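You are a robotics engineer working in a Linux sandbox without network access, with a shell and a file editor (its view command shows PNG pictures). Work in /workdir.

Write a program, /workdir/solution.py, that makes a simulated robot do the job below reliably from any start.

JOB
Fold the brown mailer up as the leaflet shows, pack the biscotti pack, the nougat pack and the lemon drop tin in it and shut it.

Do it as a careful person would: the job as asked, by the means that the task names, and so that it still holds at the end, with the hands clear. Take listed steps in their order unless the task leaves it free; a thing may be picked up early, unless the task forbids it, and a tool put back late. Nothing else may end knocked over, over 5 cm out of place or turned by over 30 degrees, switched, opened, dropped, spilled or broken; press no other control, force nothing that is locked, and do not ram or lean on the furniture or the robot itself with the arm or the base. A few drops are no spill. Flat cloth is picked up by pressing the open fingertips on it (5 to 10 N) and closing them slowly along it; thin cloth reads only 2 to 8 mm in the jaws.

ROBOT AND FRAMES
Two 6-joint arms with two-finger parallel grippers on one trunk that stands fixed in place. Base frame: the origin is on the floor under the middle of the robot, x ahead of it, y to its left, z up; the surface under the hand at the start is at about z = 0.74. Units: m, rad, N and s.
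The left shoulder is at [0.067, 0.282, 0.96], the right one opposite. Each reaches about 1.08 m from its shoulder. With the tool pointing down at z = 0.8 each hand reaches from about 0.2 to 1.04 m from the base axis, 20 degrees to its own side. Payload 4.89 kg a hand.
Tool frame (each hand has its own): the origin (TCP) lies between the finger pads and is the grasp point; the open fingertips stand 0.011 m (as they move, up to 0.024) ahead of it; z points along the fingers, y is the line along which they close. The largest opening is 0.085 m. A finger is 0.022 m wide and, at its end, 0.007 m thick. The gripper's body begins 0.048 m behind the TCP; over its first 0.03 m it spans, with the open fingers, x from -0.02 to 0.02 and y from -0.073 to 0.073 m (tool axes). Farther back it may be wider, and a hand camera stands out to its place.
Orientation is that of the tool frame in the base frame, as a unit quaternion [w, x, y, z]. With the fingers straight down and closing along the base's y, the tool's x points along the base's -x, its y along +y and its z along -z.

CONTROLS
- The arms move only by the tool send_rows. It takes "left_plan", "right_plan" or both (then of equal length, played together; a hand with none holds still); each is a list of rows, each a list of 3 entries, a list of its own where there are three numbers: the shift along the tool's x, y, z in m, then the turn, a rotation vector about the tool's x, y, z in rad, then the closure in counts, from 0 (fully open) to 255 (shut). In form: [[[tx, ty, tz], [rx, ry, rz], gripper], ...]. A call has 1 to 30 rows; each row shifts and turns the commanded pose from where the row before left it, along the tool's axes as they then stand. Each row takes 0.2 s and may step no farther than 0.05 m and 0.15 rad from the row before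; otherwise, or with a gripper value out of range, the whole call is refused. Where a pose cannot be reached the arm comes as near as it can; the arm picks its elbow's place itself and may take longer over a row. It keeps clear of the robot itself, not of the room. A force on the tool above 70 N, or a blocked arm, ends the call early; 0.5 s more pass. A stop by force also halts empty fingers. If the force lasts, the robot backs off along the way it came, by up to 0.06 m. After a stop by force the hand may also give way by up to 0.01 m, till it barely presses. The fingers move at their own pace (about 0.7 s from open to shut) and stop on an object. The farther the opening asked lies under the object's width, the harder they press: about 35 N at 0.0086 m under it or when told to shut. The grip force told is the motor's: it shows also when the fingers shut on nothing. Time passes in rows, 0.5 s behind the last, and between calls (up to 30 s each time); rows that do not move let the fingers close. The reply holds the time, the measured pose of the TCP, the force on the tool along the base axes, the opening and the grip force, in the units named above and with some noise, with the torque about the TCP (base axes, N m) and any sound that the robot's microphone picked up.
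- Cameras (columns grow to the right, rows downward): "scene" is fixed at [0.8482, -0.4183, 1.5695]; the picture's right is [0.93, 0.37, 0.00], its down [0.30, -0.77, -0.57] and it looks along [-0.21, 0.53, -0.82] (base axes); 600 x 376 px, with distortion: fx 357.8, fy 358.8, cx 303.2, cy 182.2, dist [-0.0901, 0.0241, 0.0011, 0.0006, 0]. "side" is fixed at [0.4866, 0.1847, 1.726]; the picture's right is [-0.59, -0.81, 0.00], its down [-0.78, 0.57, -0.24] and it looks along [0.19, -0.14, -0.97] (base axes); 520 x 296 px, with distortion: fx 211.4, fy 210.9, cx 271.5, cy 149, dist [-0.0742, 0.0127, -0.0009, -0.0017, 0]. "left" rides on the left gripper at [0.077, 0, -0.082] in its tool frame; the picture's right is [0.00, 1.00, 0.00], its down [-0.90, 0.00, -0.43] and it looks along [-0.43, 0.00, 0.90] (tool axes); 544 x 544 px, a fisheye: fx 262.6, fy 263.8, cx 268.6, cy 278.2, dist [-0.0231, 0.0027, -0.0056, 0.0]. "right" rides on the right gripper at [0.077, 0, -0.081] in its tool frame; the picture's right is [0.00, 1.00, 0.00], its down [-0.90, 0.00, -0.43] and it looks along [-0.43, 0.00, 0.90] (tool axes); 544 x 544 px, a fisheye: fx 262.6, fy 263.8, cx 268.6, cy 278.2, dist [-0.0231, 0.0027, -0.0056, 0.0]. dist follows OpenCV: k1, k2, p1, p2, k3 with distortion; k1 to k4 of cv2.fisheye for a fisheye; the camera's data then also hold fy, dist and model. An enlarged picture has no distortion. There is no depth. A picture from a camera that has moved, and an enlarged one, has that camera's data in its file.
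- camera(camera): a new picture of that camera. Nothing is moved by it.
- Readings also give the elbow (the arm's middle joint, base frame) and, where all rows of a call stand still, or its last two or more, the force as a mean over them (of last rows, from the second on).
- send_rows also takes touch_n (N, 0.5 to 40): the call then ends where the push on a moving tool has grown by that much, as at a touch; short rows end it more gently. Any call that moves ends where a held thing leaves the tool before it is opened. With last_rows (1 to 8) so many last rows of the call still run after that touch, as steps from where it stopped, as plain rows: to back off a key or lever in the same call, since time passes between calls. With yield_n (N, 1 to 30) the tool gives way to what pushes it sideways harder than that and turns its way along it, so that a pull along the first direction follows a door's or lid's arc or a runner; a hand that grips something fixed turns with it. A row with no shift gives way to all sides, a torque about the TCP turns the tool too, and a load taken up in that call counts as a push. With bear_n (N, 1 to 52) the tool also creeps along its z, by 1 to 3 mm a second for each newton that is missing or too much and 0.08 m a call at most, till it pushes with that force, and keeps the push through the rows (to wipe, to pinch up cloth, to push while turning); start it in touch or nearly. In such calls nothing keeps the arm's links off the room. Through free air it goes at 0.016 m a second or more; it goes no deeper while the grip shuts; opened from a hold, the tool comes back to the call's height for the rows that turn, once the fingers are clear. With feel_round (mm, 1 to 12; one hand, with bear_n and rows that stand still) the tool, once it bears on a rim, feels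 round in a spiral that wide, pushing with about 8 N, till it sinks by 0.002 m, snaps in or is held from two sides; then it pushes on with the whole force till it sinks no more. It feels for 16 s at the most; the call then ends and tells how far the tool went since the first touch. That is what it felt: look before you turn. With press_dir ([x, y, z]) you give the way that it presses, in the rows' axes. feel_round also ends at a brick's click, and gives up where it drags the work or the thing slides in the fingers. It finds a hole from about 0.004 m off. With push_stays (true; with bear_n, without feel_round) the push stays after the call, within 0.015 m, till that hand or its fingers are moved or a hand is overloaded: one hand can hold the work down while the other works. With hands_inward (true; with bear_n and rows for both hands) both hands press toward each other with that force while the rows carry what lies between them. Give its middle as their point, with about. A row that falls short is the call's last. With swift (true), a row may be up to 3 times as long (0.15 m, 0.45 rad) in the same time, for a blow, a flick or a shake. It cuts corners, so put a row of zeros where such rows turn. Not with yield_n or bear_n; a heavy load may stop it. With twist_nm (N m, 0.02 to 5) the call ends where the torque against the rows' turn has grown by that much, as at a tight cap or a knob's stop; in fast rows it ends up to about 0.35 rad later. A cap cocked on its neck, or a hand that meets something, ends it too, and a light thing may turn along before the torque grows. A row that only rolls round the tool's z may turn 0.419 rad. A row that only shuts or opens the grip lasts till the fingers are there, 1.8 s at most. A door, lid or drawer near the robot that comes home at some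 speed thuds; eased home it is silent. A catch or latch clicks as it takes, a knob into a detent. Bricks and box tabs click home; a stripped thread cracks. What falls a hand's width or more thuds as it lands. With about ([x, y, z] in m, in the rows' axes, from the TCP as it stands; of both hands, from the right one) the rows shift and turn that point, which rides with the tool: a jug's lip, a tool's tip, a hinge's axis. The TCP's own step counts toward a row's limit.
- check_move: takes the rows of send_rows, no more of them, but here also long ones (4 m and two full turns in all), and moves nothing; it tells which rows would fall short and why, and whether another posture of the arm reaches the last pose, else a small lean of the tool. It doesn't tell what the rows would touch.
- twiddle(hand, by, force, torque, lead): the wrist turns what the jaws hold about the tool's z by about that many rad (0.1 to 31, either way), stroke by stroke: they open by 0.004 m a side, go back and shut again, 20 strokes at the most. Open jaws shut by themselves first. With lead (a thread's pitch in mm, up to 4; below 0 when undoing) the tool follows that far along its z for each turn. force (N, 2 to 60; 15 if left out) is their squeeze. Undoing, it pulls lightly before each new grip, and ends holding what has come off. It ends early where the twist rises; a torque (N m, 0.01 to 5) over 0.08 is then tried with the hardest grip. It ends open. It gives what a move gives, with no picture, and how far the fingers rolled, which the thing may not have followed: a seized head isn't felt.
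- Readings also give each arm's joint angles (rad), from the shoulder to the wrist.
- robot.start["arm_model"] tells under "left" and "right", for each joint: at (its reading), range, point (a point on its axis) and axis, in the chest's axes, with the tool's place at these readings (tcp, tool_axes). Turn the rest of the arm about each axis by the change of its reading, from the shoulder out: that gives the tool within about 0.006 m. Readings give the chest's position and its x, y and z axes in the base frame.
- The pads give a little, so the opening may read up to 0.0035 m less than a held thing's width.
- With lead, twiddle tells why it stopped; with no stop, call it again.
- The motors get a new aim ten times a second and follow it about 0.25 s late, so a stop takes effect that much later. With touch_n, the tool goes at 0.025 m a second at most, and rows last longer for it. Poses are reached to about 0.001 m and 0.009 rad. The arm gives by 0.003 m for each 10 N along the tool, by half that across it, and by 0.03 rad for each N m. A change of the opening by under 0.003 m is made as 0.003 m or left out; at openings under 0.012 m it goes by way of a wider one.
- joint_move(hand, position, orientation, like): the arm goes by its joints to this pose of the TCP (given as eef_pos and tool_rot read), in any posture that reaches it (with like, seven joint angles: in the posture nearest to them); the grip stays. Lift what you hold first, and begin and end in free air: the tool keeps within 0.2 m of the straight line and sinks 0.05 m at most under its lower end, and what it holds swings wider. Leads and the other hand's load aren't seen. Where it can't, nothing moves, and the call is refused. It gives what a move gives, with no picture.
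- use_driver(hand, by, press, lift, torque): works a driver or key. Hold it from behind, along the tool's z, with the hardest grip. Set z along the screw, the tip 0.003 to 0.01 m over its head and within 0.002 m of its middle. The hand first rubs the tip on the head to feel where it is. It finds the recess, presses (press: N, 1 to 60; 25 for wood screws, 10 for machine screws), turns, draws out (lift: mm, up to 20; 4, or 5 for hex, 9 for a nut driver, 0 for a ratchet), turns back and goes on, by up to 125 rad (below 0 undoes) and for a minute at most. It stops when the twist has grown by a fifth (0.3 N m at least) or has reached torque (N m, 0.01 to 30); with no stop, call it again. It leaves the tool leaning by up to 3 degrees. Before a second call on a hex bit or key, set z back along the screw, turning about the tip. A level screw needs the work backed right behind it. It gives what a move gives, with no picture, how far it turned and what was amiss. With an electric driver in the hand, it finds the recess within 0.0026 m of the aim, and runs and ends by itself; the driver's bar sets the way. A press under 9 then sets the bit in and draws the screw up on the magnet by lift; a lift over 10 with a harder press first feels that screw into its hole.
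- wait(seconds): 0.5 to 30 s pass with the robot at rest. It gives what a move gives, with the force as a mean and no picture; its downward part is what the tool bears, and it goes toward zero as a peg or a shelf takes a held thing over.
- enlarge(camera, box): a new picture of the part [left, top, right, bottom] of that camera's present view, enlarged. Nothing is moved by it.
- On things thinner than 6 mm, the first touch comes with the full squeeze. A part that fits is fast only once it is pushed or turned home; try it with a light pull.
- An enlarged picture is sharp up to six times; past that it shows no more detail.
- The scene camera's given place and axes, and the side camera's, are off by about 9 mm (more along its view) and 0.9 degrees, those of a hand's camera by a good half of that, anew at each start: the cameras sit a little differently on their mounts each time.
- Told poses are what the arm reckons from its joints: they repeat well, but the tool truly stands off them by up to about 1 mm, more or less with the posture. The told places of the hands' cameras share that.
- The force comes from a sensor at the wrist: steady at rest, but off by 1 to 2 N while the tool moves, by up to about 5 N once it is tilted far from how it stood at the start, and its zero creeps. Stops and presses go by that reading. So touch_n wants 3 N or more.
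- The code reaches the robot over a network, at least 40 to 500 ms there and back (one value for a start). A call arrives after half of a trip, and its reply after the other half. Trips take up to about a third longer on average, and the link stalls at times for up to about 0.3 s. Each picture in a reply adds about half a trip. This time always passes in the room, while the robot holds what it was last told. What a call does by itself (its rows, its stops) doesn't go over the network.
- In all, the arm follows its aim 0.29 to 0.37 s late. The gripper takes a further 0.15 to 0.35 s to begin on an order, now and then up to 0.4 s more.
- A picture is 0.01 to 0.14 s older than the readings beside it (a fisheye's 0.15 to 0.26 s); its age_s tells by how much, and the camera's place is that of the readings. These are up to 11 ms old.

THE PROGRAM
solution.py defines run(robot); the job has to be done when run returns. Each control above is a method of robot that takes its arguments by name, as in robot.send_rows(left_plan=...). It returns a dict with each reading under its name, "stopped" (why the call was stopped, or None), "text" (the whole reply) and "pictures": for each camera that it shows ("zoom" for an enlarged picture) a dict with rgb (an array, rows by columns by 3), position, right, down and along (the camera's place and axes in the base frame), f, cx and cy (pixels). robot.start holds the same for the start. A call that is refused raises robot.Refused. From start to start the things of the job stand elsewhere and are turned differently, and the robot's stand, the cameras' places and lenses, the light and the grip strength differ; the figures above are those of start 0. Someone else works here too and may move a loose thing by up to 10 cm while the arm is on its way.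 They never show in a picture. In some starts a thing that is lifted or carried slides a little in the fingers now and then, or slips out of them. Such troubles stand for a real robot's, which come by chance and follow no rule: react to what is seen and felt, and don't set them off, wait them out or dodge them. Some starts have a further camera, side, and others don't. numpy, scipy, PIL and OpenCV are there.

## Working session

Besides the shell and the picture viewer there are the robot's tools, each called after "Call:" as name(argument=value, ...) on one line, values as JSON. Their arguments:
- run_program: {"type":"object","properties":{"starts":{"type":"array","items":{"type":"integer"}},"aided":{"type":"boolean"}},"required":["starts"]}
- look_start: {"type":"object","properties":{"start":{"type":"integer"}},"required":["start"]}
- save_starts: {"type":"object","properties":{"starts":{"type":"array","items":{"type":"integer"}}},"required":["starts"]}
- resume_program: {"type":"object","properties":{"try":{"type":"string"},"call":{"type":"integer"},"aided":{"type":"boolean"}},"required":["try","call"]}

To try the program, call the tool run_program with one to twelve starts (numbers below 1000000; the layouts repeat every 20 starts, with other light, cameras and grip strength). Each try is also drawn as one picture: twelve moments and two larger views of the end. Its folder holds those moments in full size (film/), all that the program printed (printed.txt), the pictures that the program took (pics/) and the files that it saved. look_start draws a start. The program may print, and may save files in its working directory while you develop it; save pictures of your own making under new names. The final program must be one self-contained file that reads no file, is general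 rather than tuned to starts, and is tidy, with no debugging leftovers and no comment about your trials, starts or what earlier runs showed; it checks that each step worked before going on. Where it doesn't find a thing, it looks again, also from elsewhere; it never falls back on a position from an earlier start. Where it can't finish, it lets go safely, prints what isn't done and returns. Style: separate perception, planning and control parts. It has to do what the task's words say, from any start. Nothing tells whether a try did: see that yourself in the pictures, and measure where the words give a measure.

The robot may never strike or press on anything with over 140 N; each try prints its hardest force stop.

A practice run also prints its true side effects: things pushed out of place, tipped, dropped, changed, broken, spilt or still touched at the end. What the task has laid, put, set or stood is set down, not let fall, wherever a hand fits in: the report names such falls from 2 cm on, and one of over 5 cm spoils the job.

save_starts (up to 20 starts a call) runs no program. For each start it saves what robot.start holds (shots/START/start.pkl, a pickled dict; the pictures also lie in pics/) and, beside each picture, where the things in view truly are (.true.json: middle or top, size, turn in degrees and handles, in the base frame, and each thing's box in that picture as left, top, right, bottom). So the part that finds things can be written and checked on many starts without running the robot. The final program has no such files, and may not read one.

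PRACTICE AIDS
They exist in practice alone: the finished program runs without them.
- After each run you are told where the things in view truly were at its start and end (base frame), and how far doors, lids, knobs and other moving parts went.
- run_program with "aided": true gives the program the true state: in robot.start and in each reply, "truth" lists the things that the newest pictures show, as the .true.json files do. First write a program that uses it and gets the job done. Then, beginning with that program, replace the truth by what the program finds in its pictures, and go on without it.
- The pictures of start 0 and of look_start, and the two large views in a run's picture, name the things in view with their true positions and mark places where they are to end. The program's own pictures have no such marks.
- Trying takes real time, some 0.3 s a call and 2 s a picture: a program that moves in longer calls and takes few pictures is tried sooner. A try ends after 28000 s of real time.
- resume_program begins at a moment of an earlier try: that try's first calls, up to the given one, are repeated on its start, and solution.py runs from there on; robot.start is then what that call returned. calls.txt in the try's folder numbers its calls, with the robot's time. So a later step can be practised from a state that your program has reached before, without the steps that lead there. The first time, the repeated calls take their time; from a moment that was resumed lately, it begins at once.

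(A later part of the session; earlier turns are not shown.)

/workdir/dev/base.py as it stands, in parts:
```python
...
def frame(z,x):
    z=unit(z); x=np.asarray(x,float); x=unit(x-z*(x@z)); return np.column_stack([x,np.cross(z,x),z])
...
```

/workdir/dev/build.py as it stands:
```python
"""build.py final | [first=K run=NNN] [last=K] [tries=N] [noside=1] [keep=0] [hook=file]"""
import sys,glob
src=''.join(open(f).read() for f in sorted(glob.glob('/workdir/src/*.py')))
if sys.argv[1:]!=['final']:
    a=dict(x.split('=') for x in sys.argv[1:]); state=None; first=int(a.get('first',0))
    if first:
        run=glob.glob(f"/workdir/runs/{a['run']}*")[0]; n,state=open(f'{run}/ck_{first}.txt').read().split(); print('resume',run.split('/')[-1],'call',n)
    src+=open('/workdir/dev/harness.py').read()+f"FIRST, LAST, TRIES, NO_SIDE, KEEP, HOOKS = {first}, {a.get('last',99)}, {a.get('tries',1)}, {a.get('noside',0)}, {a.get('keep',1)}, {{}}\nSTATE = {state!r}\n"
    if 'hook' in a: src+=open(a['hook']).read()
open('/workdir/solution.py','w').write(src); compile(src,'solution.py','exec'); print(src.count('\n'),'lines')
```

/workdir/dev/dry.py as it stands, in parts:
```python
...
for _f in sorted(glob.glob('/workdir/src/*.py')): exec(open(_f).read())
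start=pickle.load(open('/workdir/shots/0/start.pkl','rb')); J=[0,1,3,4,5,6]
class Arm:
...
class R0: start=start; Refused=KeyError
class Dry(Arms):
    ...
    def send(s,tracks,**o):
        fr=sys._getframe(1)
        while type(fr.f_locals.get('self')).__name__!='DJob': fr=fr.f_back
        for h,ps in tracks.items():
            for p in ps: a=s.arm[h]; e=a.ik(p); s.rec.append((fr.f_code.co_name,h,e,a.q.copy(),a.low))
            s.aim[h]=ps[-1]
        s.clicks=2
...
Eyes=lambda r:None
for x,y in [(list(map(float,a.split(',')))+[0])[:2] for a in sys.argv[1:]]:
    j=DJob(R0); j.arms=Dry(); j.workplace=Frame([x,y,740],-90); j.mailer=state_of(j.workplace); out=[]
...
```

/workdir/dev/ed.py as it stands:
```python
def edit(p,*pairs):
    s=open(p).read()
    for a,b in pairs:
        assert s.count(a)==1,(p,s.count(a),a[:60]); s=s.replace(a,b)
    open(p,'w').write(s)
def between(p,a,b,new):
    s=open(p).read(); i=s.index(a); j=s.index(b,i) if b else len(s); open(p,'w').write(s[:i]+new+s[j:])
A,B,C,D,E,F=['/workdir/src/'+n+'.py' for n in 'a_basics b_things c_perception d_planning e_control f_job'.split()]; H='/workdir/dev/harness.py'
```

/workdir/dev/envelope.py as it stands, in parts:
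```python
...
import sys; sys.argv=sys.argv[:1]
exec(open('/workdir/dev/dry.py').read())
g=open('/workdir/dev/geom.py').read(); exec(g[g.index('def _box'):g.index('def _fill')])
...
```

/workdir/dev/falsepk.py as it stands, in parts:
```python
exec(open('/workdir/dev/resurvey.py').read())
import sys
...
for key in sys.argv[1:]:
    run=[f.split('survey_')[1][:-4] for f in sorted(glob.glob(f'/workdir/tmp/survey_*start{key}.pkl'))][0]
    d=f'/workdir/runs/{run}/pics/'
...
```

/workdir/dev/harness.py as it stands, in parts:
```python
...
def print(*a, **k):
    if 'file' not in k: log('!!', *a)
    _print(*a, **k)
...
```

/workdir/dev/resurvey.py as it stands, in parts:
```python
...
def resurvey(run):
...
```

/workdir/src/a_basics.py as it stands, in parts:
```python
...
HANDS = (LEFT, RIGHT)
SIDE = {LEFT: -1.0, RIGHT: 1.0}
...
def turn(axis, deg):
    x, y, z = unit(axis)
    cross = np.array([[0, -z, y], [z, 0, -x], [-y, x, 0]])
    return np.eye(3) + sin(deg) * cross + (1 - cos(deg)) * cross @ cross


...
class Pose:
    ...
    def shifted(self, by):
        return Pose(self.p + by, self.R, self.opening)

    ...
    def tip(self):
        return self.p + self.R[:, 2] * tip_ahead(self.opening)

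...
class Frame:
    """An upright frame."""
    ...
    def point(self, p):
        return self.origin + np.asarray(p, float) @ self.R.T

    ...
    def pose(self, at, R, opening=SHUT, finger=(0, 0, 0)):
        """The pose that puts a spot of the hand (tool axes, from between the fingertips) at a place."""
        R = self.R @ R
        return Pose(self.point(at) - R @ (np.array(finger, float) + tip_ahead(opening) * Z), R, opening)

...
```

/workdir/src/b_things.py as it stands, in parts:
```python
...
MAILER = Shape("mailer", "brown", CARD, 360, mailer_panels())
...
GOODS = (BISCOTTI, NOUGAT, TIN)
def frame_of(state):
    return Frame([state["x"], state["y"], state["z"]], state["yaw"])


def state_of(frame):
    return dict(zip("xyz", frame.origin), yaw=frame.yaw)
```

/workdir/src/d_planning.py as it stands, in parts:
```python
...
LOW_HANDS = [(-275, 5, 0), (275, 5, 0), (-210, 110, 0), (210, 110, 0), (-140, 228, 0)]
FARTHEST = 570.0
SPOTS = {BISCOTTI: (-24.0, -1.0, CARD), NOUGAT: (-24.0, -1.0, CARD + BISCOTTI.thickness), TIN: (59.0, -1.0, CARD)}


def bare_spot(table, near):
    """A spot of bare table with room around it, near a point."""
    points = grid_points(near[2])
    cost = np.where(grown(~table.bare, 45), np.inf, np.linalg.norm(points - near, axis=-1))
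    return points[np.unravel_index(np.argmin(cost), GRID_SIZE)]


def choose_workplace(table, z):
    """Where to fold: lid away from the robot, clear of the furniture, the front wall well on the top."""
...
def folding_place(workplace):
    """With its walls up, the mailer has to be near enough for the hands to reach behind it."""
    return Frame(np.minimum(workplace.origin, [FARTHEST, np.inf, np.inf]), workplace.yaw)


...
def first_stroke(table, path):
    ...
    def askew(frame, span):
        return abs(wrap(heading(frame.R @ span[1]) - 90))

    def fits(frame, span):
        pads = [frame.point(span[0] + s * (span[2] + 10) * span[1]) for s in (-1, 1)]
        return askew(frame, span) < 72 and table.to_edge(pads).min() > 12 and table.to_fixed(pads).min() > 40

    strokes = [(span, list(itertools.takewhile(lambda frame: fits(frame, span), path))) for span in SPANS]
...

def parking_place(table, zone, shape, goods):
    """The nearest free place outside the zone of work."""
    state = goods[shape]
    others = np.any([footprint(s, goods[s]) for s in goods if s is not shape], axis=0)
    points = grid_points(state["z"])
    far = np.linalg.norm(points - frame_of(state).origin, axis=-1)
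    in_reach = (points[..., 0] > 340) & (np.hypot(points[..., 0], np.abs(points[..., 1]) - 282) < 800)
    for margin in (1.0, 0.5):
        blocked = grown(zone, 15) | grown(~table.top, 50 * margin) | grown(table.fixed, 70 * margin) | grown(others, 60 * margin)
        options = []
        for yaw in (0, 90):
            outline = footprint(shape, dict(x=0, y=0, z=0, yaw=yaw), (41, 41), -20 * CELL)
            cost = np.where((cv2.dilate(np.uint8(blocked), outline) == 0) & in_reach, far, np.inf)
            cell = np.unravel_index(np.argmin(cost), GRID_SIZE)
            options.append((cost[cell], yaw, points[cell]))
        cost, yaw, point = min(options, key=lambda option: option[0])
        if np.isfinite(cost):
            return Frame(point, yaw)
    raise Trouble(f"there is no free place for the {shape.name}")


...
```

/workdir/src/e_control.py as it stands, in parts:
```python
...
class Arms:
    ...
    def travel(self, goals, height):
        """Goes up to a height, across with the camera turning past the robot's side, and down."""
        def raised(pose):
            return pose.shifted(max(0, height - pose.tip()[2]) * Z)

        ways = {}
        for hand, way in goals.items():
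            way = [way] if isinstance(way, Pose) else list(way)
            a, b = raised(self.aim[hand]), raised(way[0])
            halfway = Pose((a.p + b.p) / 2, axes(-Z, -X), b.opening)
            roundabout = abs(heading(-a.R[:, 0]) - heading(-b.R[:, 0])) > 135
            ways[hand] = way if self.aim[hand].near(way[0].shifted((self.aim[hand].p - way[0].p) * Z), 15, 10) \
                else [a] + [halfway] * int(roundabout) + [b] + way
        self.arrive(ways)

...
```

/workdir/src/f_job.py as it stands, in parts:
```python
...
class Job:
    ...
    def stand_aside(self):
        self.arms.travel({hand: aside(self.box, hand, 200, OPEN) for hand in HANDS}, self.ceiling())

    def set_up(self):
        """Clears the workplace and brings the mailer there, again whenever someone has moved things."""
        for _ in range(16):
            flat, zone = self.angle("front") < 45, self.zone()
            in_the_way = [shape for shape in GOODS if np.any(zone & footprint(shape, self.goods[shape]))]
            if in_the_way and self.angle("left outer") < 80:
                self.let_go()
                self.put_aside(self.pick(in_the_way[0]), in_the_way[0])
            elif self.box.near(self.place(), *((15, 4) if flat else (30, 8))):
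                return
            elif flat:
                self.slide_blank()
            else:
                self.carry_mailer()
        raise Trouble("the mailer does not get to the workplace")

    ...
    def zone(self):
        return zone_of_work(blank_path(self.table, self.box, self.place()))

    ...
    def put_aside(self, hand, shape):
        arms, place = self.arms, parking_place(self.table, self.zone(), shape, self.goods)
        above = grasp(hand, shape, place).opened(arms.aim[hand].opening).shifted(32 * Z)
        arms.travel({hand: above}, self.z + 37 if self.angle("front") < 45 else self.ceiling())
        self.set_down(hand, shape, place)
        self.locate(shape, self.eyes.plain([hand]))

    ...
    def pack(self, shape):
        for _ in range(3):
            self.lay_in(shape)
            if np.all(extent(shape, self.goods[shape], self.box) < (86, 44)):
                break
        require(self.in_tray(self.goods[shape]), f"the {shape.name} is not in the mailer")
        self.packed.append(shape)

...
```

```bash
cd /workdir && python3 - <<'EOF'
exec(open('dev/ed.py').read())
edit(D,('''FARTHEST = 570.0
''','''FARTHEST = 570.0
# The upright axes of the arms' first joints, and how far from them a hanging hand can go near the table and high up.
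SHOULDER = {hand: np.array([60.0, -s * 420.0, 0.0]) for hand, s in SIDE.items()}
LOW_REACH, HIGH_REACH = 880.0, 845.0
'''),
('''def bare_spot(table, near):''','''def overreach(hand, points, reach):
    """The level way by which points lie beyond an arm's reach."""
    out = (points - SHOULDER[hand]) * (X + Y)
    return out * np.maximum(0, 1 - reach / np.linalg.norm(out, axis=-1, keepdims=True))


def bare_spot(table, near):'''),
('''        pads = [frame.point(span[0] + s * (span[2] + 10) * span[1]) for s in (-1, 1)]
        return askew(frame, span) < 72 and table.to_edge(pads).min() > 12 and table.to_fixed(pads).min() > 40
''','''        pads = [frame.point(span[0] - SIDE[hand] * (span[2] + 10) * span[1]) for hand in HANDS]
        return (askew(frame, span) < 72 and table.to_edge(pads).min() > 12 and table.to_fixed(pads).min() > 40
                and not any(overreach(hand, spot, LOW_REACH).any() for hand, spot in zip(HANDS, pads)))
'''),
('''def parking_place(table, zone, shape, goods):''','''def parking_place(table, zone, hand, shape, goods):'''),
('''    in_reach = (points[..., 0] > 340) & (np.hypot(points[..., 0], np.abs(points[..., 1]) - 282) < 800)
''','''    in_reach = (points[..., 0] > 340) & ~overreach(hand, points, HIGH_REACH - 90).any(axis=-1)
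'''))
edit(F,('parking_place(self.table, self.zone(), shape, self.goods)','parking_place(self.table, self.zone(), hand, shape, self.goods)'))
edit(E,('''        def raised(pose):
            return pose.shifted(max(0, height - pose.tip()[2]) * Z)
''','''        def raised(hand, pose):
            return pose.shifted(max(0, height - pose.tip()[2]) * Z - overreach(hand, pose.p, HIGH_REACH))
'''),('raised(self.aim[hand]), raised(way[0])','raised(hand, self.aim[hand]), raised(hand, way[0])'))
EOF
cat dev/park.py; cat > dev/mcik.py <<'EOF'
"""mcik.py [n] : set_up + packing paths through the arm model, from shifted starts"""
exec(open('/workdir/dev/resurvey.py').read())
_s=open('/workdir/dev/dry.py').read(); exec(_s[_s.index('start=pickle'):_s.index('for x,y in [(list')])
from multiprocessing import Pool
runs=sorted({int(f.split('start')[1][:-4])%20:f.split('survey_')[1][:-4] for f in sorted(glob.glob('/workdir/tmp/survey_*'))}.items())
class MJob(DJob):
    def locate(s,shape,views): return frame_of(s.goods[shape])
    def seat(s,*a): return np.nan
    def seek(s,*a): return None
class E0:
    def plain(s,*a): return []
shares=lambda *a:(1,0); confirm=lambda *a,**k:None
def one(item):
    _,run=item; t,blank,goods=resurvey(run); rng=np.random.default_rng(2); f0=frame_of(blank); out=[]; n=0
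    while n<int((sys.argv[1:] or [6])[0]):
        jog=lambda: turn(Z,rng.uniform(0,360))@X*rng.uniform(50,100)*(n>0)
        f=Frame(f0.origin+jog()*(n%2),f0.yaw+rng.uniform(-10,10)*(n%2)); g={s:{**st,**state_of(Frame(frame_of(st).origin+jog()*(1-n%2),st['yaw']))} for s,st in goods.items()}
        if n and (t.to_fixed(f.point(MAILER.rim)).min()<min(3,t.to_fixed(f0.point(MAILER.rim)).min()) or t.to_edge(f.point(45*Y))[0]<90 or any(t.to_edge(frame_of(st).origin)[0]<40 or t.to_fixed(frame_of(st).origin)[0]<40 for st in g.values())): continue
        j=MJob(R0); j.arms=Dry(); j.eyes=E0(); j.table=t; j.goods=g; j.mailer=state_of(f); j.workplace=choose_workplace(t,740); msg=''
        try:
            j.set_up(); j.mailer=dict(state_of(folding_place(j.workplace)),front=89,back=89); j.mailer['left outer']=90; j.stand_aside()
            for s in GOODS: j.pack(s)
        except Trouble as e: msg=str(e)
        bad={(r[0],r[1]) for r in j.arms.rec if r[2]>1 or r[3][2]<0.15}
        if msg or bad: out.append((n,f.origin[:2].round().tolist(),round(f.yaw),msg,bad))
        n+=1
    print(run,out,flush=True)
cv2.setNumThreads(1)
with Pool(2) as p: p.map(one,runs,1)
EOF
time python3 dev/mcik.py 9
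```

```text
"""park.py : which goods are put aside in each layout, and where"""
import glob,pickle,zlib,base64,time
for _f in sorted(glob.glob('/workdir/src/[a-d]_*.py')): exec(open(_f).read())
SH={s.name:s for s in GOODS}; last={}
for f in sorted(glob.glob('/workdir/runs/06[2-6]*/ck_1.txt')): last[int(f.split('start')[1].split('/')[0])%20]=f
for k,f in sorted(last.items()):
    d=pickle.loads(zlib.decompress(base64.b64decode(open(f).read().split()[1])))
    t=Table.__new__(Table); t.bare,t.top,t.fixed=(np.unpackbits(np.frombuffer(m,np.uint8)).reshape(GRID_SIZE)>0 for m in d['table']); t.to_fixed,t.to_edge=distance_to(t.fixed),distance_to(~t.top)
    goods={SH[n]:s for n,s in d['goods'].items()}; t0=time.time(); zone=zone_of_work(blank_path(t,frame_of(d['mailer']),frame_of(d['workplace']))); out=f'{time.time()-t0:.1f}s'
    for s in GOODS:
        if np.any(zone&footprint(s,goods[s])):
            try: p=parking_place(t,zone,s,goods); out+=f" {s.name[:3]} ({goods[s]['x']:.0f},{goods[s]['y']:.0f})->({p.origin[0]:.0f},{p.origin[1]:.0f}) edge{t.to_edge(p.point(s.rim)).min():.0f}"; goods[s]=state_of(p)
            except Trouble as e: out+=' '+str(e)
    print(k,out)Traceback (most recent call last):
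  File "/workdir/dev/mcik.py", line 3, in <module>
    _s=open('/workdir/dev/dry.py').read(); exec(_s[_s.index('start=pickle'):_s.index('for x,y in [(list')])
                                           ~~~~^^^^^^^^^^^^^^^^^^^^^^^^^^^^^^^^^^^^^^^^^^^^^^^^^^^^^^^^^^^^
  File "<string>", line 19, in <module>
NameError: name 'Arms' is not defined. Did you mean: 'Arm'?

real	0m0.336s
user	0m0.457s
sys	0m0.048s
```

```bash
cd /workdir && sed -i "s#^_s=open('/workdir/dev/dry.py')#exec(open('/workdir/src/e_control.py').read()); exec(open('/workdir/src/f_job.py').read())\n_s=open('/workdir/dev/dry.py')#" dev/mcik.py && time timeout 560 python3 dev/mcik.py 7
```

```text
multiprocessing.pool.RemoteTraceback: 
"""
Traceback (most recent call last):
  File "/workdir/dev/mcik.py", line 22, in one
    j.set_up(); j.mailer=dict(state_of(folding_place(j.workplace)),front=89,back=89); j.mailer['left outer']=90; j.stand_aside()
    ~~~~~~~~^^
  File "<string>", line 77, in set_up
  File "<string>", line 66, in let_go
  File "<string>", line 69, in stand_aside
  File "<string>", line 129, in travel
  File "<string>", line 110, in arrive
  File "<string>", line 80, in move
  File "<string>", line 23, in send
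AttributeError: 'NoneType' object has no attribute 'f_locals'
"""

The above exception was the direct cause of the following exception:

Traceback (most recent call last):
  File "/workdir/dev/mcik.py", line 30, in <module>
    with Pool(2) as p: p.map(one,runs,1)
                       ~~~~~^^^^^^^^^^^^
AttributeError: 'NoneType' object has no attribute 'f_locals'

real	0m2.070s
user	0m3.378s
sys	0m0.198s
```

```bash
cd /workdir && sed -i "s/__name__!='DJob'/__name__ not in('DJob','MJob')/" dev/dry.py && time timeout 570 python3 dev/mcik.py 7
```

```text
072_start1001 []
067_start1000 []
072_start1022 []
072_start1023 []
072_start1004 []
072_start1006 []
067_start1005 []
067_start1007 []
076_start1028 []
072_start1009 []
072_start1010 []
067_start1011 []
067_start1012 []
072_start1014 []
072_start1013 []
067_start1015 []
072_start1016 [(2, [716.0, -27.0], 250, '', {('pick', 'left'), ('put_aside', 'left')})]
072_start1017 []
072_start1018 []
067_start1019 []
real	1m24.410s
user	2m38.691s
sys	0m1.791s
```

```bash
cd /workdir && sed -i "s/round(f.yaw),msg,bad))/round(f.yaw),msg,bad,[] if n%2 else [(round(v['x']),round(v['y'])) for v in g0.values()]))/; s/j=MJob(R0); /g0=dict(g); j=MJob(R0); /" dev/mcik.py && time timeout 575 python3 dev/mcik.py 31 | grep -v '\[\]$'
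```

```text
072_start1016 [(2, [716.0, -27.0], 250, '', {('pick', 'left'), ('put_aside', 'left')}, [(640, 266), (912, 37), (781, -353)]), (14, [716.0, -27.0], 250, '', {('pick', 'left')}, [(672, 253), (941, 133), (785, -366)]), (20, [716.0, -27.0], 250, '', {('pick', 'left'), ('put_aside', 'left')}, [(720, 212), (979, 142), (797, -297)]), (26, [716.0, -27.0], 250, '', {('pick', 'left')}, [(678, 303), (896, 49), (699, -255)]), (28, [716.0, -27.0], 250, '', {('pick', 'left'), ('put_aside', 'left')}, [(769, 215), (932, 59), (653, -328)]), (30, [716.0, -27.0], 250, '', {('pick', 'left'), ('put_aside', 'left')}, [(702, 353), (959, 147), (720, -261)])]
real	7m0.061s
user	12m32.242s
sys	0m7.055s
```

```bash
cd /workdir && sed -i 's/parking_place(t,zone,s,goods)/parking_place(t,zone,LEFT if goods[s]["y"]>0 else RIGHT,s,goods)/' dev/park.py; python3 dev/build.py final && python3 dev/smoke.py 12 0 | tail -3 && rm -rf bak/src_078 && cp -r src bak/src_078 && cp solution.py bak/solution_078.py
```

```text
1769 lines
The mailer is folded, packed and shut.
349 calls 
```

Call:
run_program(starts=[1048,1036,1021,1042,1024,1030,1033,1034,1037,1038,1040,1051])

```text
start 1048: the program ran to its end; ended at 824 s after 555 calls; force stops 0; side effects: none; picture: runs/079_start1048/film.png
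truly, at the start (base frame, m): brown mailer middle [0.739, 0.012, 0.741], turned -155.0 degrees; biscotti pack middle [0.627, 0.322, 0.751], turned 53.0 degrees; brown mailer inside top [0.741, 0.009, 0.743], turned -155.0 degrees; nougat pack middle [0.826, 0.317, 0.749], turned 178.0 degrees; lemon drop tin middle [0.714, -0.289, 0.75], turned 39.0 degrees; brown mailer right inner wall middle [0.565, -0.068, 0.741], turned to 0.0 degrees (shut 90.0, open 0.0); brown mailer right back ear middle [0.666, -0.112, 0.741], turned to 0.0 degrees (shut 90.0, open 0.0); brown mailer right wall top middle [0.594, -0.055, 0.741], turned to 0.0 degrees (shut 90.0, open 0.0); brown mailer right lid wing middle [0.71, -0.183, 0.741], turned to 0.0 degrees (shut 90.0, open 0.0); brown mailer right outer wall middle [0.624, -0.041, 0.741], turned to -0.0 degrees (shut 90.0, open 0.0); brown mailer front wall middle [0.705, 0.087, 0.741], turned to 0.0 degrees (shut 90.0, open 0.0); brown mailer right front ear middle [0.597, 0.037, 0.741], turned to -0.0 degrees (shut 90.0, open 0.0); brown mailer left front ear middle [0.813, 0.136, 0.741], turned to -0.0 degrees (shut 90.0, open 0.0); brown mailer back wall middle [0.774, -0.063, 0.741], turned to -0.0 degrees (shut 90.0, open 0.0); brown mailer lid middle [0.808, -0.137, 0.741], turned to -0.0 degrees (shut 90.0, open 0.0); brown mailer tuck flap middle [0.841, -0.208, 0.741], turned to -0.0 degrees (shut 90.0, open 0.0)
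truly, at the end (base frame, m): brown mailer middle [0.566, -0.001, 0.741], turned -90.0 degrees; biscotti pack middle [0.565, 0.024, 0.754], turned 89.0 degrees; brown mailer inside top [0.57, -0.001, 0.743], turned -90.0 degrees; nougat pack middle [0.565, 0.025, 0.774], turned 89.0 degrees; lemon drop tin middle [0.564, -0.06, 0.753], turned 38.0 degrees; brown mailer right wall top middle [0.565, -0.096, 0.799], turned to 92.2 degrees (shut 90.0, open 0.0); brown mailer left wall top middle [0.566, 0.094, 0.799], turned to 93.2 degrees (shut 90.0, open 0.0); brown mailer right outer wall middle [0.565, -0.1, 0.771], turned to 89.5 degrees (shut 90.0, open 0.0); brown mailer right front ear middle [0.535, -0.096, 0.769], turned to 89.5 degrees (shut 90.0, open 0.0); brown mailer left front ear middle [0.536, 0.094, 0.769], turned to 89.5 degrees (shut 90.0, open 0.0); brown mailer left outer wall middle [0.566, 0.097, 0.771], turned to 89.5 degrees (shut 90.0, open 0.0); brown mailer right lid wing middle [0.566, -0.088, 0.776], turned to 89.6 degrees (shut 90.0, open 0.0); brown mailer left lid wing middle [0.567, 0.086, 0.776], turned to 88.9 degrees (shut 90.0, open 0.0); brown mailer right inner wall middle [0.565, -0.092, 0.771], turned to 87.1 degrees (shut 90.0, open 0.0); brown mailer left inner wall middle [0.566, 0.09, 0.771], turned to 86.1 degrees (shut 90.0, open 0.0); brown mailer right back ear middle [0.595, -0.096, 0.769], turned to 89.5 degrees (shut 90.0, open 0.0)
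truly, parts that move: brown mailer right inner wall turns from 90 (shut) to 0 (open) degrees: 0 at the start, 0 to 110.5 on the way, 87.1 at the end; brown mailer right back ear turns from 90 (shut) to 0 (open) degrees: 0 at the start, -1.2 to 144.2 on the way, 89.5 at the end; brown mailer right wall top turns from 90 (shut) to 0 (open) degrees: 0 at the start, 0 to 94.4 on the way, 92.2 at the end; brown mailer right lid wing turns from 90 (shut) to 0 (open) degrees: 0 at the start, 0 to 152.3 on the way, 89.6 at the end; brown mailer right outer wall turns from 90 (shut) to 0 (open) degrees: -0 at the start, -0 to 90.4 on the way, 89.5 at the end; brown mailer front wall turns from 90 (shut) to 0 (open) degrees: 0 at the start, -0.1 to 140.1 on the way, 89.3 at the end; brown mailer right front ear turns from 90 (shut) to 0 (open) degrees: -0 at the start, -7.8 to 149 on the way, 89.5 at the end; brown mailer left front ear turns from 90 (shut) to 0 (open) degrees: -0 at the start, -7.8 to 147.3 on the way, 89.5 at the end
The mailer is folded, packed and shut.

start 1036: the program ran to its end; ended at 1095 s after 570 calls; force stops 0; side effects: none; picture: runs/079_start1036/film.png
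truly, at the start (base frame, m): brown mailer middle [0.716, -0.027, 0.741], turned -110.0 degrees; biscotti pack middle [0.734, 0.272, 0.751], turned 59.0 degrees; brown mailer inside top [0.719, -0.028, 0.743], turned -110.0 degrees; nougat pack middle [0.903, 0.102, 0.749], turned 70.0 degrees; lemon drop tin middle [0.715, -0.318, 0.75], turned 74.0 degrees; brown mailer right inner wall middle [0.649, -0.206, 0.741], turned to 0.0 degrees (shut 90.0, open 0.0); brown mailer right wall top middle [0.66, -0.177, 0.741], turned to 0.0 degrees (shut 90.0, open 0.0); brown mailer right outer wall middle [0.671, -0.146, 0.741], turned to -0.0 degrees (shut 90.0, open 0.0); brown mailer right front ear middle [0.598, -0.11, 0.741], turned to -0.0 degrees (shut 90.0, open 0.0); brown mailer right back ear middle [0.751, -0.166, 0.741], turned to 0.0 degrees (shut 90.0, open 0.0); brown mailer left front ear middle [0.68, 0.113, 0.741], turned to -0.0 degrees (shut 90.0, open 0.0); brown mailer left inner wall middle [0.782, 0.153, 0.741], turned to 0.0 degrees (shut 90.0, open 0.0); brown mailer left wall top middle [0.771, 0.123, 0.741], turned to 0.0 degrees (shut 90.0, open 0.0); brown mailer left outer wall middle [0.76, 0.093, 0.741], turned to -0.0 degrees (shut 90.0, open 0.0); brown mailer right lid wing middle [0.833, -0.186, 0.741], turned to 0.0 degrees (shut 90.0, open 0.0); brown mailer front wall middle [0.638, 0.002, 0.741], turned to 0.0 degrees (shut 90.0, open 0.0)
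truly, at the end (base frame, m): brown mailer middle [0.571, -0.002, 0.741], turned -89.0 degrees; biscotti pack middle [0.568, 0.02, 0.754], turned 90.0 degrees; brown mailer inside top [0.575, -0.002, 0.743], turned -89.0 degrees; nougat pack middle [0.567, 0.022, 0.774], turned 91.0 degrees; lemon drop tin middle [0.571, -0.061, 0.753], turned 75.0 degrees; brown mailer right wall top middle [0.572, -0.097, 0.799], turned to 92.7 degrees (shut 90.0, open 0.0); brown mailer left wall top middle [0.57, 0.093, 0.799], turned to 93.2 degrees (shut 90.0, open 0.0); brown mailer right front ear middle [0.541, -0.098, 0.769], turned to 89.5 degrees (shut 90.0, open 0.0); brown mailer right outer wall middle [0.572, -0.101, 0.771], turned to 89.5 degrees (shut 90.0, open 0.0); brown mailer left outer wall middle [0.57, 0.096, 0.771], turned to 89.5 degrees (shut 90.0, open 0.0); brown mailer left front ear middle [0.539, 0.093, 0.769], turned to 89.5 degrees (shut 90.0, open 0.0); brown mailer right lid wing middle [0.573, -0.089, 0.776], turned to 89.5 degrees (shut 90.0, open 0.0); brown mailer left lid wing middle [0.57, 0.085, 0.776], turned to 88.9 degrees (shut 90.0, open 0.0); brown mailer right inner wall middle [0.572, -0.093, 0.771], turned to 86.6 degrees (shut 90.0, open 0.0); brown mailer left inner wall middle [0.57, 0.089, 0.771], turned to 86.1 degrees (shut 90.0, open 0.0); brown mailer left back ear middle [0.599, 0.093, 0.769], turned to 89.5 degrees (shut 90.0, open 0.0)
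truly, parts that move: brown mailer right inner wall turns from 90 (shut) to 0 (open) degrees: 0 at the start, 0 to 110.1 on the way, 86.6 at the end; brown mailer right wall top turns from 90 (shut) to 0 (open) degrees: 0 at the start, 0 to 95 on the way, 92.7 at the end; brown mailer right outer wall turns from 90 (shut) to 0 (open) degrees: -0 at the start, -0 to 90.4 on the way, 89.5 at the end; brown mailer right front ear turns from 90 (shut) to 0 (open) degrees: -0 at the start, -7.7 to 152.1 on the way, 89.5 at the end; brown mailer right back ear turns from 90 (shut) to 0 (open) degrees: 0 at the start, -0.9 to 142.6 on the way, 89.5 at the end; brown mailer left front ear turns from 90 (shut) to 0 (open) degrees: -0 at the start, -7.7 to 146.8 on the way, 89.5 at the end; brown mailer left inner wall turns from 90 (shut) to 0 (open) degrees: 0 at the start, -1.1 to 107.8 on the way, 86.1 at the end; brown mailer left wall top turns from 90 (shut) to 0 (open) degrees: 0 at the start, -1.5 to 98.2 on the way, 93.2 at the end
The mailer is folded, packed and shut.

start 1021: the program ran to its end; ended at 909 s after 547 calls; force stops 0; side effects: none; picture: runs/079_start1021/film.png
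truly, at the start (base frame, m): brown mailer middle [0.617, 0.039, 0.741], turned -72.0 degrees; biscotti pack middle [0.533, 0.36, 0.751], turned 177.0 degrees; brown mailer inside top [0.621, 0.04, 0.743], turned -72.0 degrees; nougat pack middle [0.751, 0.299, 0.749], turned -54.0 degrees; lemon drop tin middle [0.559, -0.214, 0.75], turned 90.0 degrees; brown mailer left inner wall middle [0.558, 0.221, 0.741], turned to 0.0 degrees (shut 90.0, open 0.0); brown mailer right front ear middle [0.576, -0.099, 0.741], turned to -0.0 degrees (shut 90.0, open 0.0); brown mailer left wall top middle [0.568, 0.191, 0.741], turned to 0.0 degrees (shut 90.0, open 0.0); brown mailer right outer wall middle [0.656, -0.083, 0.741], turned to -0.0 degrees (shut 90.0, open 0.0); brown mailer right wall top middle [0.666, -0.114, 0.741], turned to 0.0 degrees (shut 90.0, open 0.0); brown mailer right inner wall middle [0.676, -0.144, 0.741], turned to 0.0 degrees (shut 90.0, open 0.0); brown mailer front wall middle [0.538, 0.013, 0.741], turned to 0.0 degrees (shut 90.0, open 0.0); brown mailer left back ear middle [0.658, 0.176, 0.741], turned to 0.0 degrees (shut 90.0, open 0.0); brown mailer left outer wall middle [0.578, 0.16, 0.741], turned to -0.0 degrees (shut 90.0, open 0.0); brown mailer left lid wing middle [0.741, 0.192, 0.741], turned to 0.0 degrees (shut 90.0, open 0.0); brown mailer left front ear middle [0.503, 0.126, 0.741], turned to -0.0 degrees (shut 90.0, open 0.0)
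truly, at the end (base frame, m): brown mailer middle [0.565, 0.001, 0.741], turned -90.0 degrees; biscotti pack middle [0.564, 0.025, 0.754], turned 90.0 degrees; brown mailer inside top [0.569, 0.001, 0.743], turned -90.0 degrees; nougat pack middle [0.562, 0.027, 0.774], turned -91.0 degrees; lemon drop tin middle [0.563, -0.056, 0.753], turned 62.0 degrees; brown mailer right wall top middle [0.564, -0.094, 0.799], turned to 92.7 degrees (shut 90.0, open 0.0); brown mailer left wall top middle [0.565, 0.096, 0.799], turned to 93.4 degrees (shut 90.0, open 0.0); brown mailer right outer wall middle [0.564, -0.097, 0.771], turned to 89.5 degrees (shut 90.0, open 0.0); brown mailer left front ear middle [0.535, 0.096, 0.769], turned to 89.5 degrees (shut 90.0, open 0.0); brown mailer right front ear middle [0.534, -0.094, 0.769], turned to 89.5 degrees (shut 90.0, open 0.0); brown mailer left outer wall middle [0.565, 0.1, 0.771], turned to 89.5 degrees (shut 90.0, open 0.0); brown mailer right lid wing middle [0.565, -0.086, 0.776], turned to 89.2 degrees (shut 90.0, open 0.0); brown mailer left lid wing middle [0.566, 0.089, 0.776], turned to 88.9 degrees (shut 90.0, open 0.0); brown mailer right inner wall middle [0.564, -0.09, 0.771], turned to 86.6 degrees (shut 90.0, open 0.0); brown mailer left inner wall middle [0.565, 0.093, 0.771], turned to 85.9 degrees (shut 90.0, open 0.0); brown mailer right back ear middle [0.594, -0.094, 0.769], turned to 89.5 degrees (shut 90.0, open 0.0)
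truly, parts that move: brown mailer left inner wall turns from 90 (shut) to 0 (open) degrees: 0 at the start, -1.1 to 107.7 on the way, 85.9 at the end; brown mailer right front ear turns from 90 (shut) to 0 (open) degrees: -0 at the start, -7.3 to 149.8 on the way, 89.5 at the end; brown mailer left wall top turns from 90 (shut) to 0 (open) degrees: 0 at the start, -1.6 to 98.2 on the way, 93.4 at the end; brown mailer right outer wall turns from 90 (shut) to 0 (open) degrees: -0 at the start, -0 to 90.4 on the way, 89.5 at the end; brown mailer right wall top turns from 90 (shut) to 0 (open) degrees: 0 at the start, 0 to 94.9 on the way, 92.7 at the end; brown mailer right inner wall turns from 90 (shut) to 0 (open) degrees: 0 at the start, 0 to 111.5 on the way, 86.6 at the end; brown mailer front wall turns from 90 (shut) to 0 (open) degrees: 0 at the start, 0 to 139.9 on the way, 89.3 at the end; brown mailer left back ear turns from 90 (shut) to 0 (open) degrees: 0 at the start, -0.8 to 147.8 on the way, 89.5 at the end
While trying to bring the blank to the workplace: the lemon drop tin slipped from the right hand.
The mailer is folded, packed and shut.

start 1042: the program ran to its end; ended at 1094 s after 560 calls; force stops 0; side effects: none; picture: runs/079_start1042/film.png
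truly, at the start (base frame, m): brown mailer middle [0.502, 0.026, 0.741], turned -93.0 degrees; biscotti pack middle [0.548, 0.355, 0.751], turned -76.0 degrees; brown mailer inside top [0.506, 0.026, 0.743], turned -93.0 degrees; nougat pack middle [0.716, 0.286, 0.749], turned 30.0 degrees; lemon drop tin middle [0.68, -0.186, 0.75], turned -62.0 degrees; brown mailer right back ear middle [0.577, -0.097, 0.741], turned to 0.0 degrees (shut 90.0, open 0.0); brown mailer right lid wing middle [0.661, -0.092, 0.741], turned to 0.0 degrees (shut 90.0, open 0.0); brown mailer right outer wall middle [0.495, -0.101, 0.741], turned to -0.0 degrees (shut 90.0, open 0.0); brown mailer right wall top middle [0.493, -0.133, 0.741], turned to 0.0 degrees (shut 90.0, open 0.0); brown mailer right inner wall middle [0.491, -0.165, 0.741], turned to 0.0 degrees (shut 90.0, open 0.0); brown mailer back wall middle [0.585, 0.021, 0.741], turned to -0.0 degrees (shut 90.0, open 0.0); brown mailer lid middle [0.667, 0.016, 0.741], turned to -0.0 degrees (shut 90.0, open 0.0); brown mailer tuck flap middle [0.744, 0.012, 0.741], turned to -0.0 degrees (shut 90.0, open 0.0); brown mailer right front ear middle [0.414, -0.087, 0.741], turned to -0.0 degrees (shut 90.0, open 0.0); brown mailer front wall middle [0.42, 0.031, 0.741], turned to 0.0 degrees (shut 90.0, open 0.0); brown mailer left lid wing middle [0.674, 0.124, 0.741], turned to 0.0 degrees (shut 90.0, open 0.0)
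truly, at the end (base frame, m): brown mailer middle [0.558, 0.002, 0.741], turned -89.0 degrees; biscotti pack middle [0.556, 0.027, 0.754], turned -89.0 degrees; brown mailer inside top [0.562, 0.002, 0.743], turned -89.0 degrees; nougat pack middle [0.556, 0.027, 0.774], turned -89.0 degrees; lemon drop tin middle [0.558, -0.056, 0.753], turned -59.0 degrees; brown mailer right wall top middle [0.56, -0.093, 0.799], turned to 93.0 degrees (shut 90.0, open 0.0); brown mailer left wall top middle [0.556, 0.098, 0.799], turned to 93.2 degrees (shut 90.0, open 0.0); brown mailer right front ear middle [0.53, -0.093, 0.769], turned to 89.5 degrees (shut 90.0, open 0.0); brown mailer right outer wall middle [0.561, -0.096, 0.771], turned to 89.5 degrees (shut 90.0, open 0.0); brown mailer left outer wall middle [0.556, 0.101, 0.771], turned to 89.5 degrees (shut 90.0, open 0.0); brown mailer left front ear middle [0.525, 0.097, 0.769], turned to 89.5 degrees (shut 90.0, open 0.0); brown mailer right lid wing middle [0.561, -0.085, 0.776], turned to 88.9 degrees (shut 90.0, open 0.0); brown mailer left lid wing middle [0.557, 0.09, 0.776], turned to 89.1 degrees (shut 90.0, open 0.0); brown mailer right inner wall middle [0.56, -0.089, 0.771], turned to 86.3 degrees (shut 90.0, open 0.0); brown mailer left inner wall middle [0.556, 0.094, 0.771], turned to 86.1 degrees (shut 90.0, open 0.0); brown mailer left back ear middle [0.586, 0.098, 0.769], turned to 89.5 degrees (shut 90.0, open 0.0)
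truly, parts that move: brown mailer right back ear turns from 90 (shut) to 0 (open) degrees: 0 at the start, -1.1 to 144.7 on the way, 89.5 at the end; brown mailer right lid wing turns from 90 (shut) to 0 (open) degrees: 0 at the start, 0 to 149.7 on the way, 88.9 at the end; brown mailer right outer wall turns from 90 (shut) to 0 (open) degrees: -0 at the start, -0 to 90.4 on the way, 89.5 at the end; brown mailer right wall top turns from 90 (shut) to 0 (open) degrees: 0 at the start, 0 to 95 on the way, 93 at the end; brown mailer right inner wall turns from 90 (shut) to 0 (open) degrees: 0 at the start, 0 to 102 on the way, 86.3 at the end; brown mailer back wall turns from 90 (shut) to 0 (open) degrees: -0 at the start, -0 to 91.1 on the way, 91 at the end; brown mailer lid turns from 90 (shut) to 0 (open) degrees: -0 at the start, -37.6 to 91.5 on the way, 91.3 at the end; brown mailer tuck flap turns from 90 (shut) to 0 (open) degrees: -0 at the start, -1.6 to 117 on the way, 88.2 at the end
While trying to fold the back wall up: the front wall slipped from the right hand.
The mailer is folded, packed and shut.

start 1024: the program ran to its end; ended at 1061 s after 521 calls; force stops 0; side effects: none; picture: runs/079_start1024/film.png
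truly, at the start (base frame, m): brown mailer middle [0.523, -0.077, 0.741], turned -119.0 degrees; biscotti pack middle [0.551, 0.314, 0.751], turned 87.0 degrees; brown mailer inside top [0.526, -0.079, 0.743], turned -119.0 degrees; nougat pack middle [0.737, 0.234, 0.749], turned -115.0 degrees; lemon drop tin middle [0.742, -0.373, 0.75], turned 108.0 degrees; brown mailer left inner wall middle [0.615, 0.09, 0.741], turned to 0.0 degrees (shut 90.0, open 0.0); brown mailer left wall top middle [0.6, 0.063, 0.741], turned to 0.0 degrees (shut 90.0, open 0.0); brown mailer right lid wing middle [0.615, -0.252, 0.741], turned to 0.0 degrees (shut 90.0, open 0.0); brown mailer left outer wall middle [0.584, 0.034, 0.741], turned to -0.0 degrees (shut 90.0, open 0.0); brown mailer left front ear middle [0.509, 0.066, 0.741], turned to -0.0 degrees (shut 90.0, open 0.0); brown mailer lid middle [0.667, -0.157, 0.741], turned to -0.0 degrees (shut 90.0, open 0.0); brown mailer right back ear middle [0.537, -0.221, 0.741], turned to 0.0 degrees (shut 90.0, open 0.0); brown mailer tuck flap middle [0.735, -0.194, 0.741], turned to -0.0 degrees (shut 90.0, open 0.0); brown mailer back wall middle [0.596, -0.118, 0.741], turned to -0.0 degrees (shut 90.0, open 0.0); brown mailer left back ear middle [0.652, -0.013, 0.741], turned to 0.0 degrees (shut 90.0, open 0.0); brown mailer right outer wall middle [0.461, -0.189, 0.741], turned to -0.0 degrees (shut 90.0, open 0.0)
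truly, at the end (base frame, m): brown mailer middle [0.558, -0.002, 0.741], turned -88.0 degrees; biscotti pack middle [0.555, 0.023, 0.754], turned 92.0 degrees; brown mailer inside top [0.562, -0.002, 0.743], turned -88.0 degrees; nougat pack middle [0.555, 0.023, 0.774], turned -88.0 degrees; lemon drop tin middle [0.559, -0.06, 0.753], turned 154.0 degrees; brown mailer right wall top middle [0.561, -0.097, 0.799], turned to 92.8 degrees (shut 90.0, open 0.0); brown mailer left wall top middle [0.554, 0.093, 0.799], turned to 93.2 degrees (shut 90.0, open 0.0); brown mailer right front ear middle [0.531, -0.098, 0.769], turned to 89.5 degrees (shut 90.0, open 0.0); brown mailer right outer wall middle [0.561, -0.1, 0.771], turned to 89.5 degrees (shut 90.0, open 0.0); brown mailer left outer wall middle [0.554, 0.097, 0.771], turned to 89.5 degrees (shut 90.0, open 0.0); brown mailer left front ear middle [0.523, 0.092, 0.769], turned to 89.5 degrees (shut 90.0, open 0.0); brown mailer right lid wing middle [0.562, -0.089, 0.776], turned to 88.9 degrees (shut 90.0, open 0.0); brown mailer left lid wing middle [0.555, 0.086, 0.776], turned to 88.9 degrees (shut 90.0, open 0.0); brown mailer right inner wall middle [0.561, -0.093, 0.771], turned to 86.5 degrees (shut 90.0, open 0.0); brown mailer left inner wall middle [0.554, 0.09, 0.771], turned to 86.0 degrees (shut 90.0, open 0.0); brown mailer left back ear middle [0.584, 0.094, 0.769], turned to 89.5 degrees (shut 90.0, open 0.0)
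truly, parts that move: brown mailer left inner wall turns from 90 (shut) to 0 (open) degrees: 0 at the start, -1.2 to 99.7 on the way, 86 at the end; brown mailer left wall top turns from 90 (shut) to 0 (open) degrees: 0 at the start, -1.6 to 98.2 on the way, 93.2 at the end; brown mailer right lid wing turns from 90 (shut) to 0 (open) degrees: 0 at the start, 0 to 150.1 on the way, 88.9 at the end; brown mailer left outer wall turns from 90 (shut) to 0 (open) degrees: -0 at the start, -6.2 to 90.4 on the way, 89.5 at the end; brown mailer left front ear turns from 90 (shut) to 0 (open) degrees: -0 at the start, -8.5 to 148.6 on the way, 89.5 at the end; brown mailer lid turns from 90 (shut) to 0 (open) degrees: -0 at the start, -38.1 to 91.4 on the way, 91.3 at the end; brown mailer right back ear turns from 90 (shut) to 0 (open) degrees: 0 at the start, -1 to 145.5 on the way, 89.5 at the end; brown mailer tuck flap turns from 90 (shut) to 0 (open) degrees: -0 at the start, -0.8 to 118.9 on the way, 88.3 at the end
The mailer is folded, packed and shut.

start 1030: the program ran to its end; ended at 779 s after 507 calls; force stops 0; side effects: none; picture: runs/079_start1030/film.png
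truly, at the start (base frame, m): brown mailer middle [0.526, -0.041, 0.741], turned -50.0 degrees; biscotti pack middle [0.491, 0.378, 0.751], turned 30.0 degrees; brown mailer inside top [0.529, -0.038, 0.743], turned -50.0 degrees; nougat pack middle [0.696, 0.211, 0.749], turned 180.0 degrees; lemon drop tin middle [0.677, -0.286, 0.75], turned 132.0 degrees; brown mailer right inner wall middle [0.648, -0.189, 0.741], turned to 0.0 degrees (shut 90.0, open 0.0); brown mailer right wall top middle [0.627, -0.164, 0.741], turned to 0.0 degrees (shut 90.0, open 0.0); brown mailer right outer wall middle [0.607, -0.139, 0.741], turned to -0.0 degrees (shut 90.0, open 0.0); brown mailer right front ear middle [0.538, -0.184, 0.741], turned to -0.0 degrees (shut 90.0, open 0.0); brown mailer left lid wing middle [0.584, 0.148, 0.741], turned to 0.0 degrees (shut 90.0, open 0.0); brown mailer right back ear middle [0.664, -0.08, 0.741], turned to 0.0 degrees (shut 90.0, open 0.0); brown mailer left back ear middle [0.513, 0.103, 0.741], turned to 0.0 degrees (shut 90.0, open 0.0); brown mailer left inner wall middle [0.404, 0.107, 0.741], turned to 0.0 degrees (shut 90.0, open 0.0); brown mailer right lid wing middle [0.722, -0.019, 0.741], turned to 0.0 degrees (shut 90.0, open 0.0); brown mailer left wall top middle [0.424, 0.082, 0.741], turned to 0.0 degrees (shut 90.0, open 0.0); brown mailer lid middle [0.652, 0.064, 0.741], turned to -0.0 degrees (shut 90.0, open 0.0)
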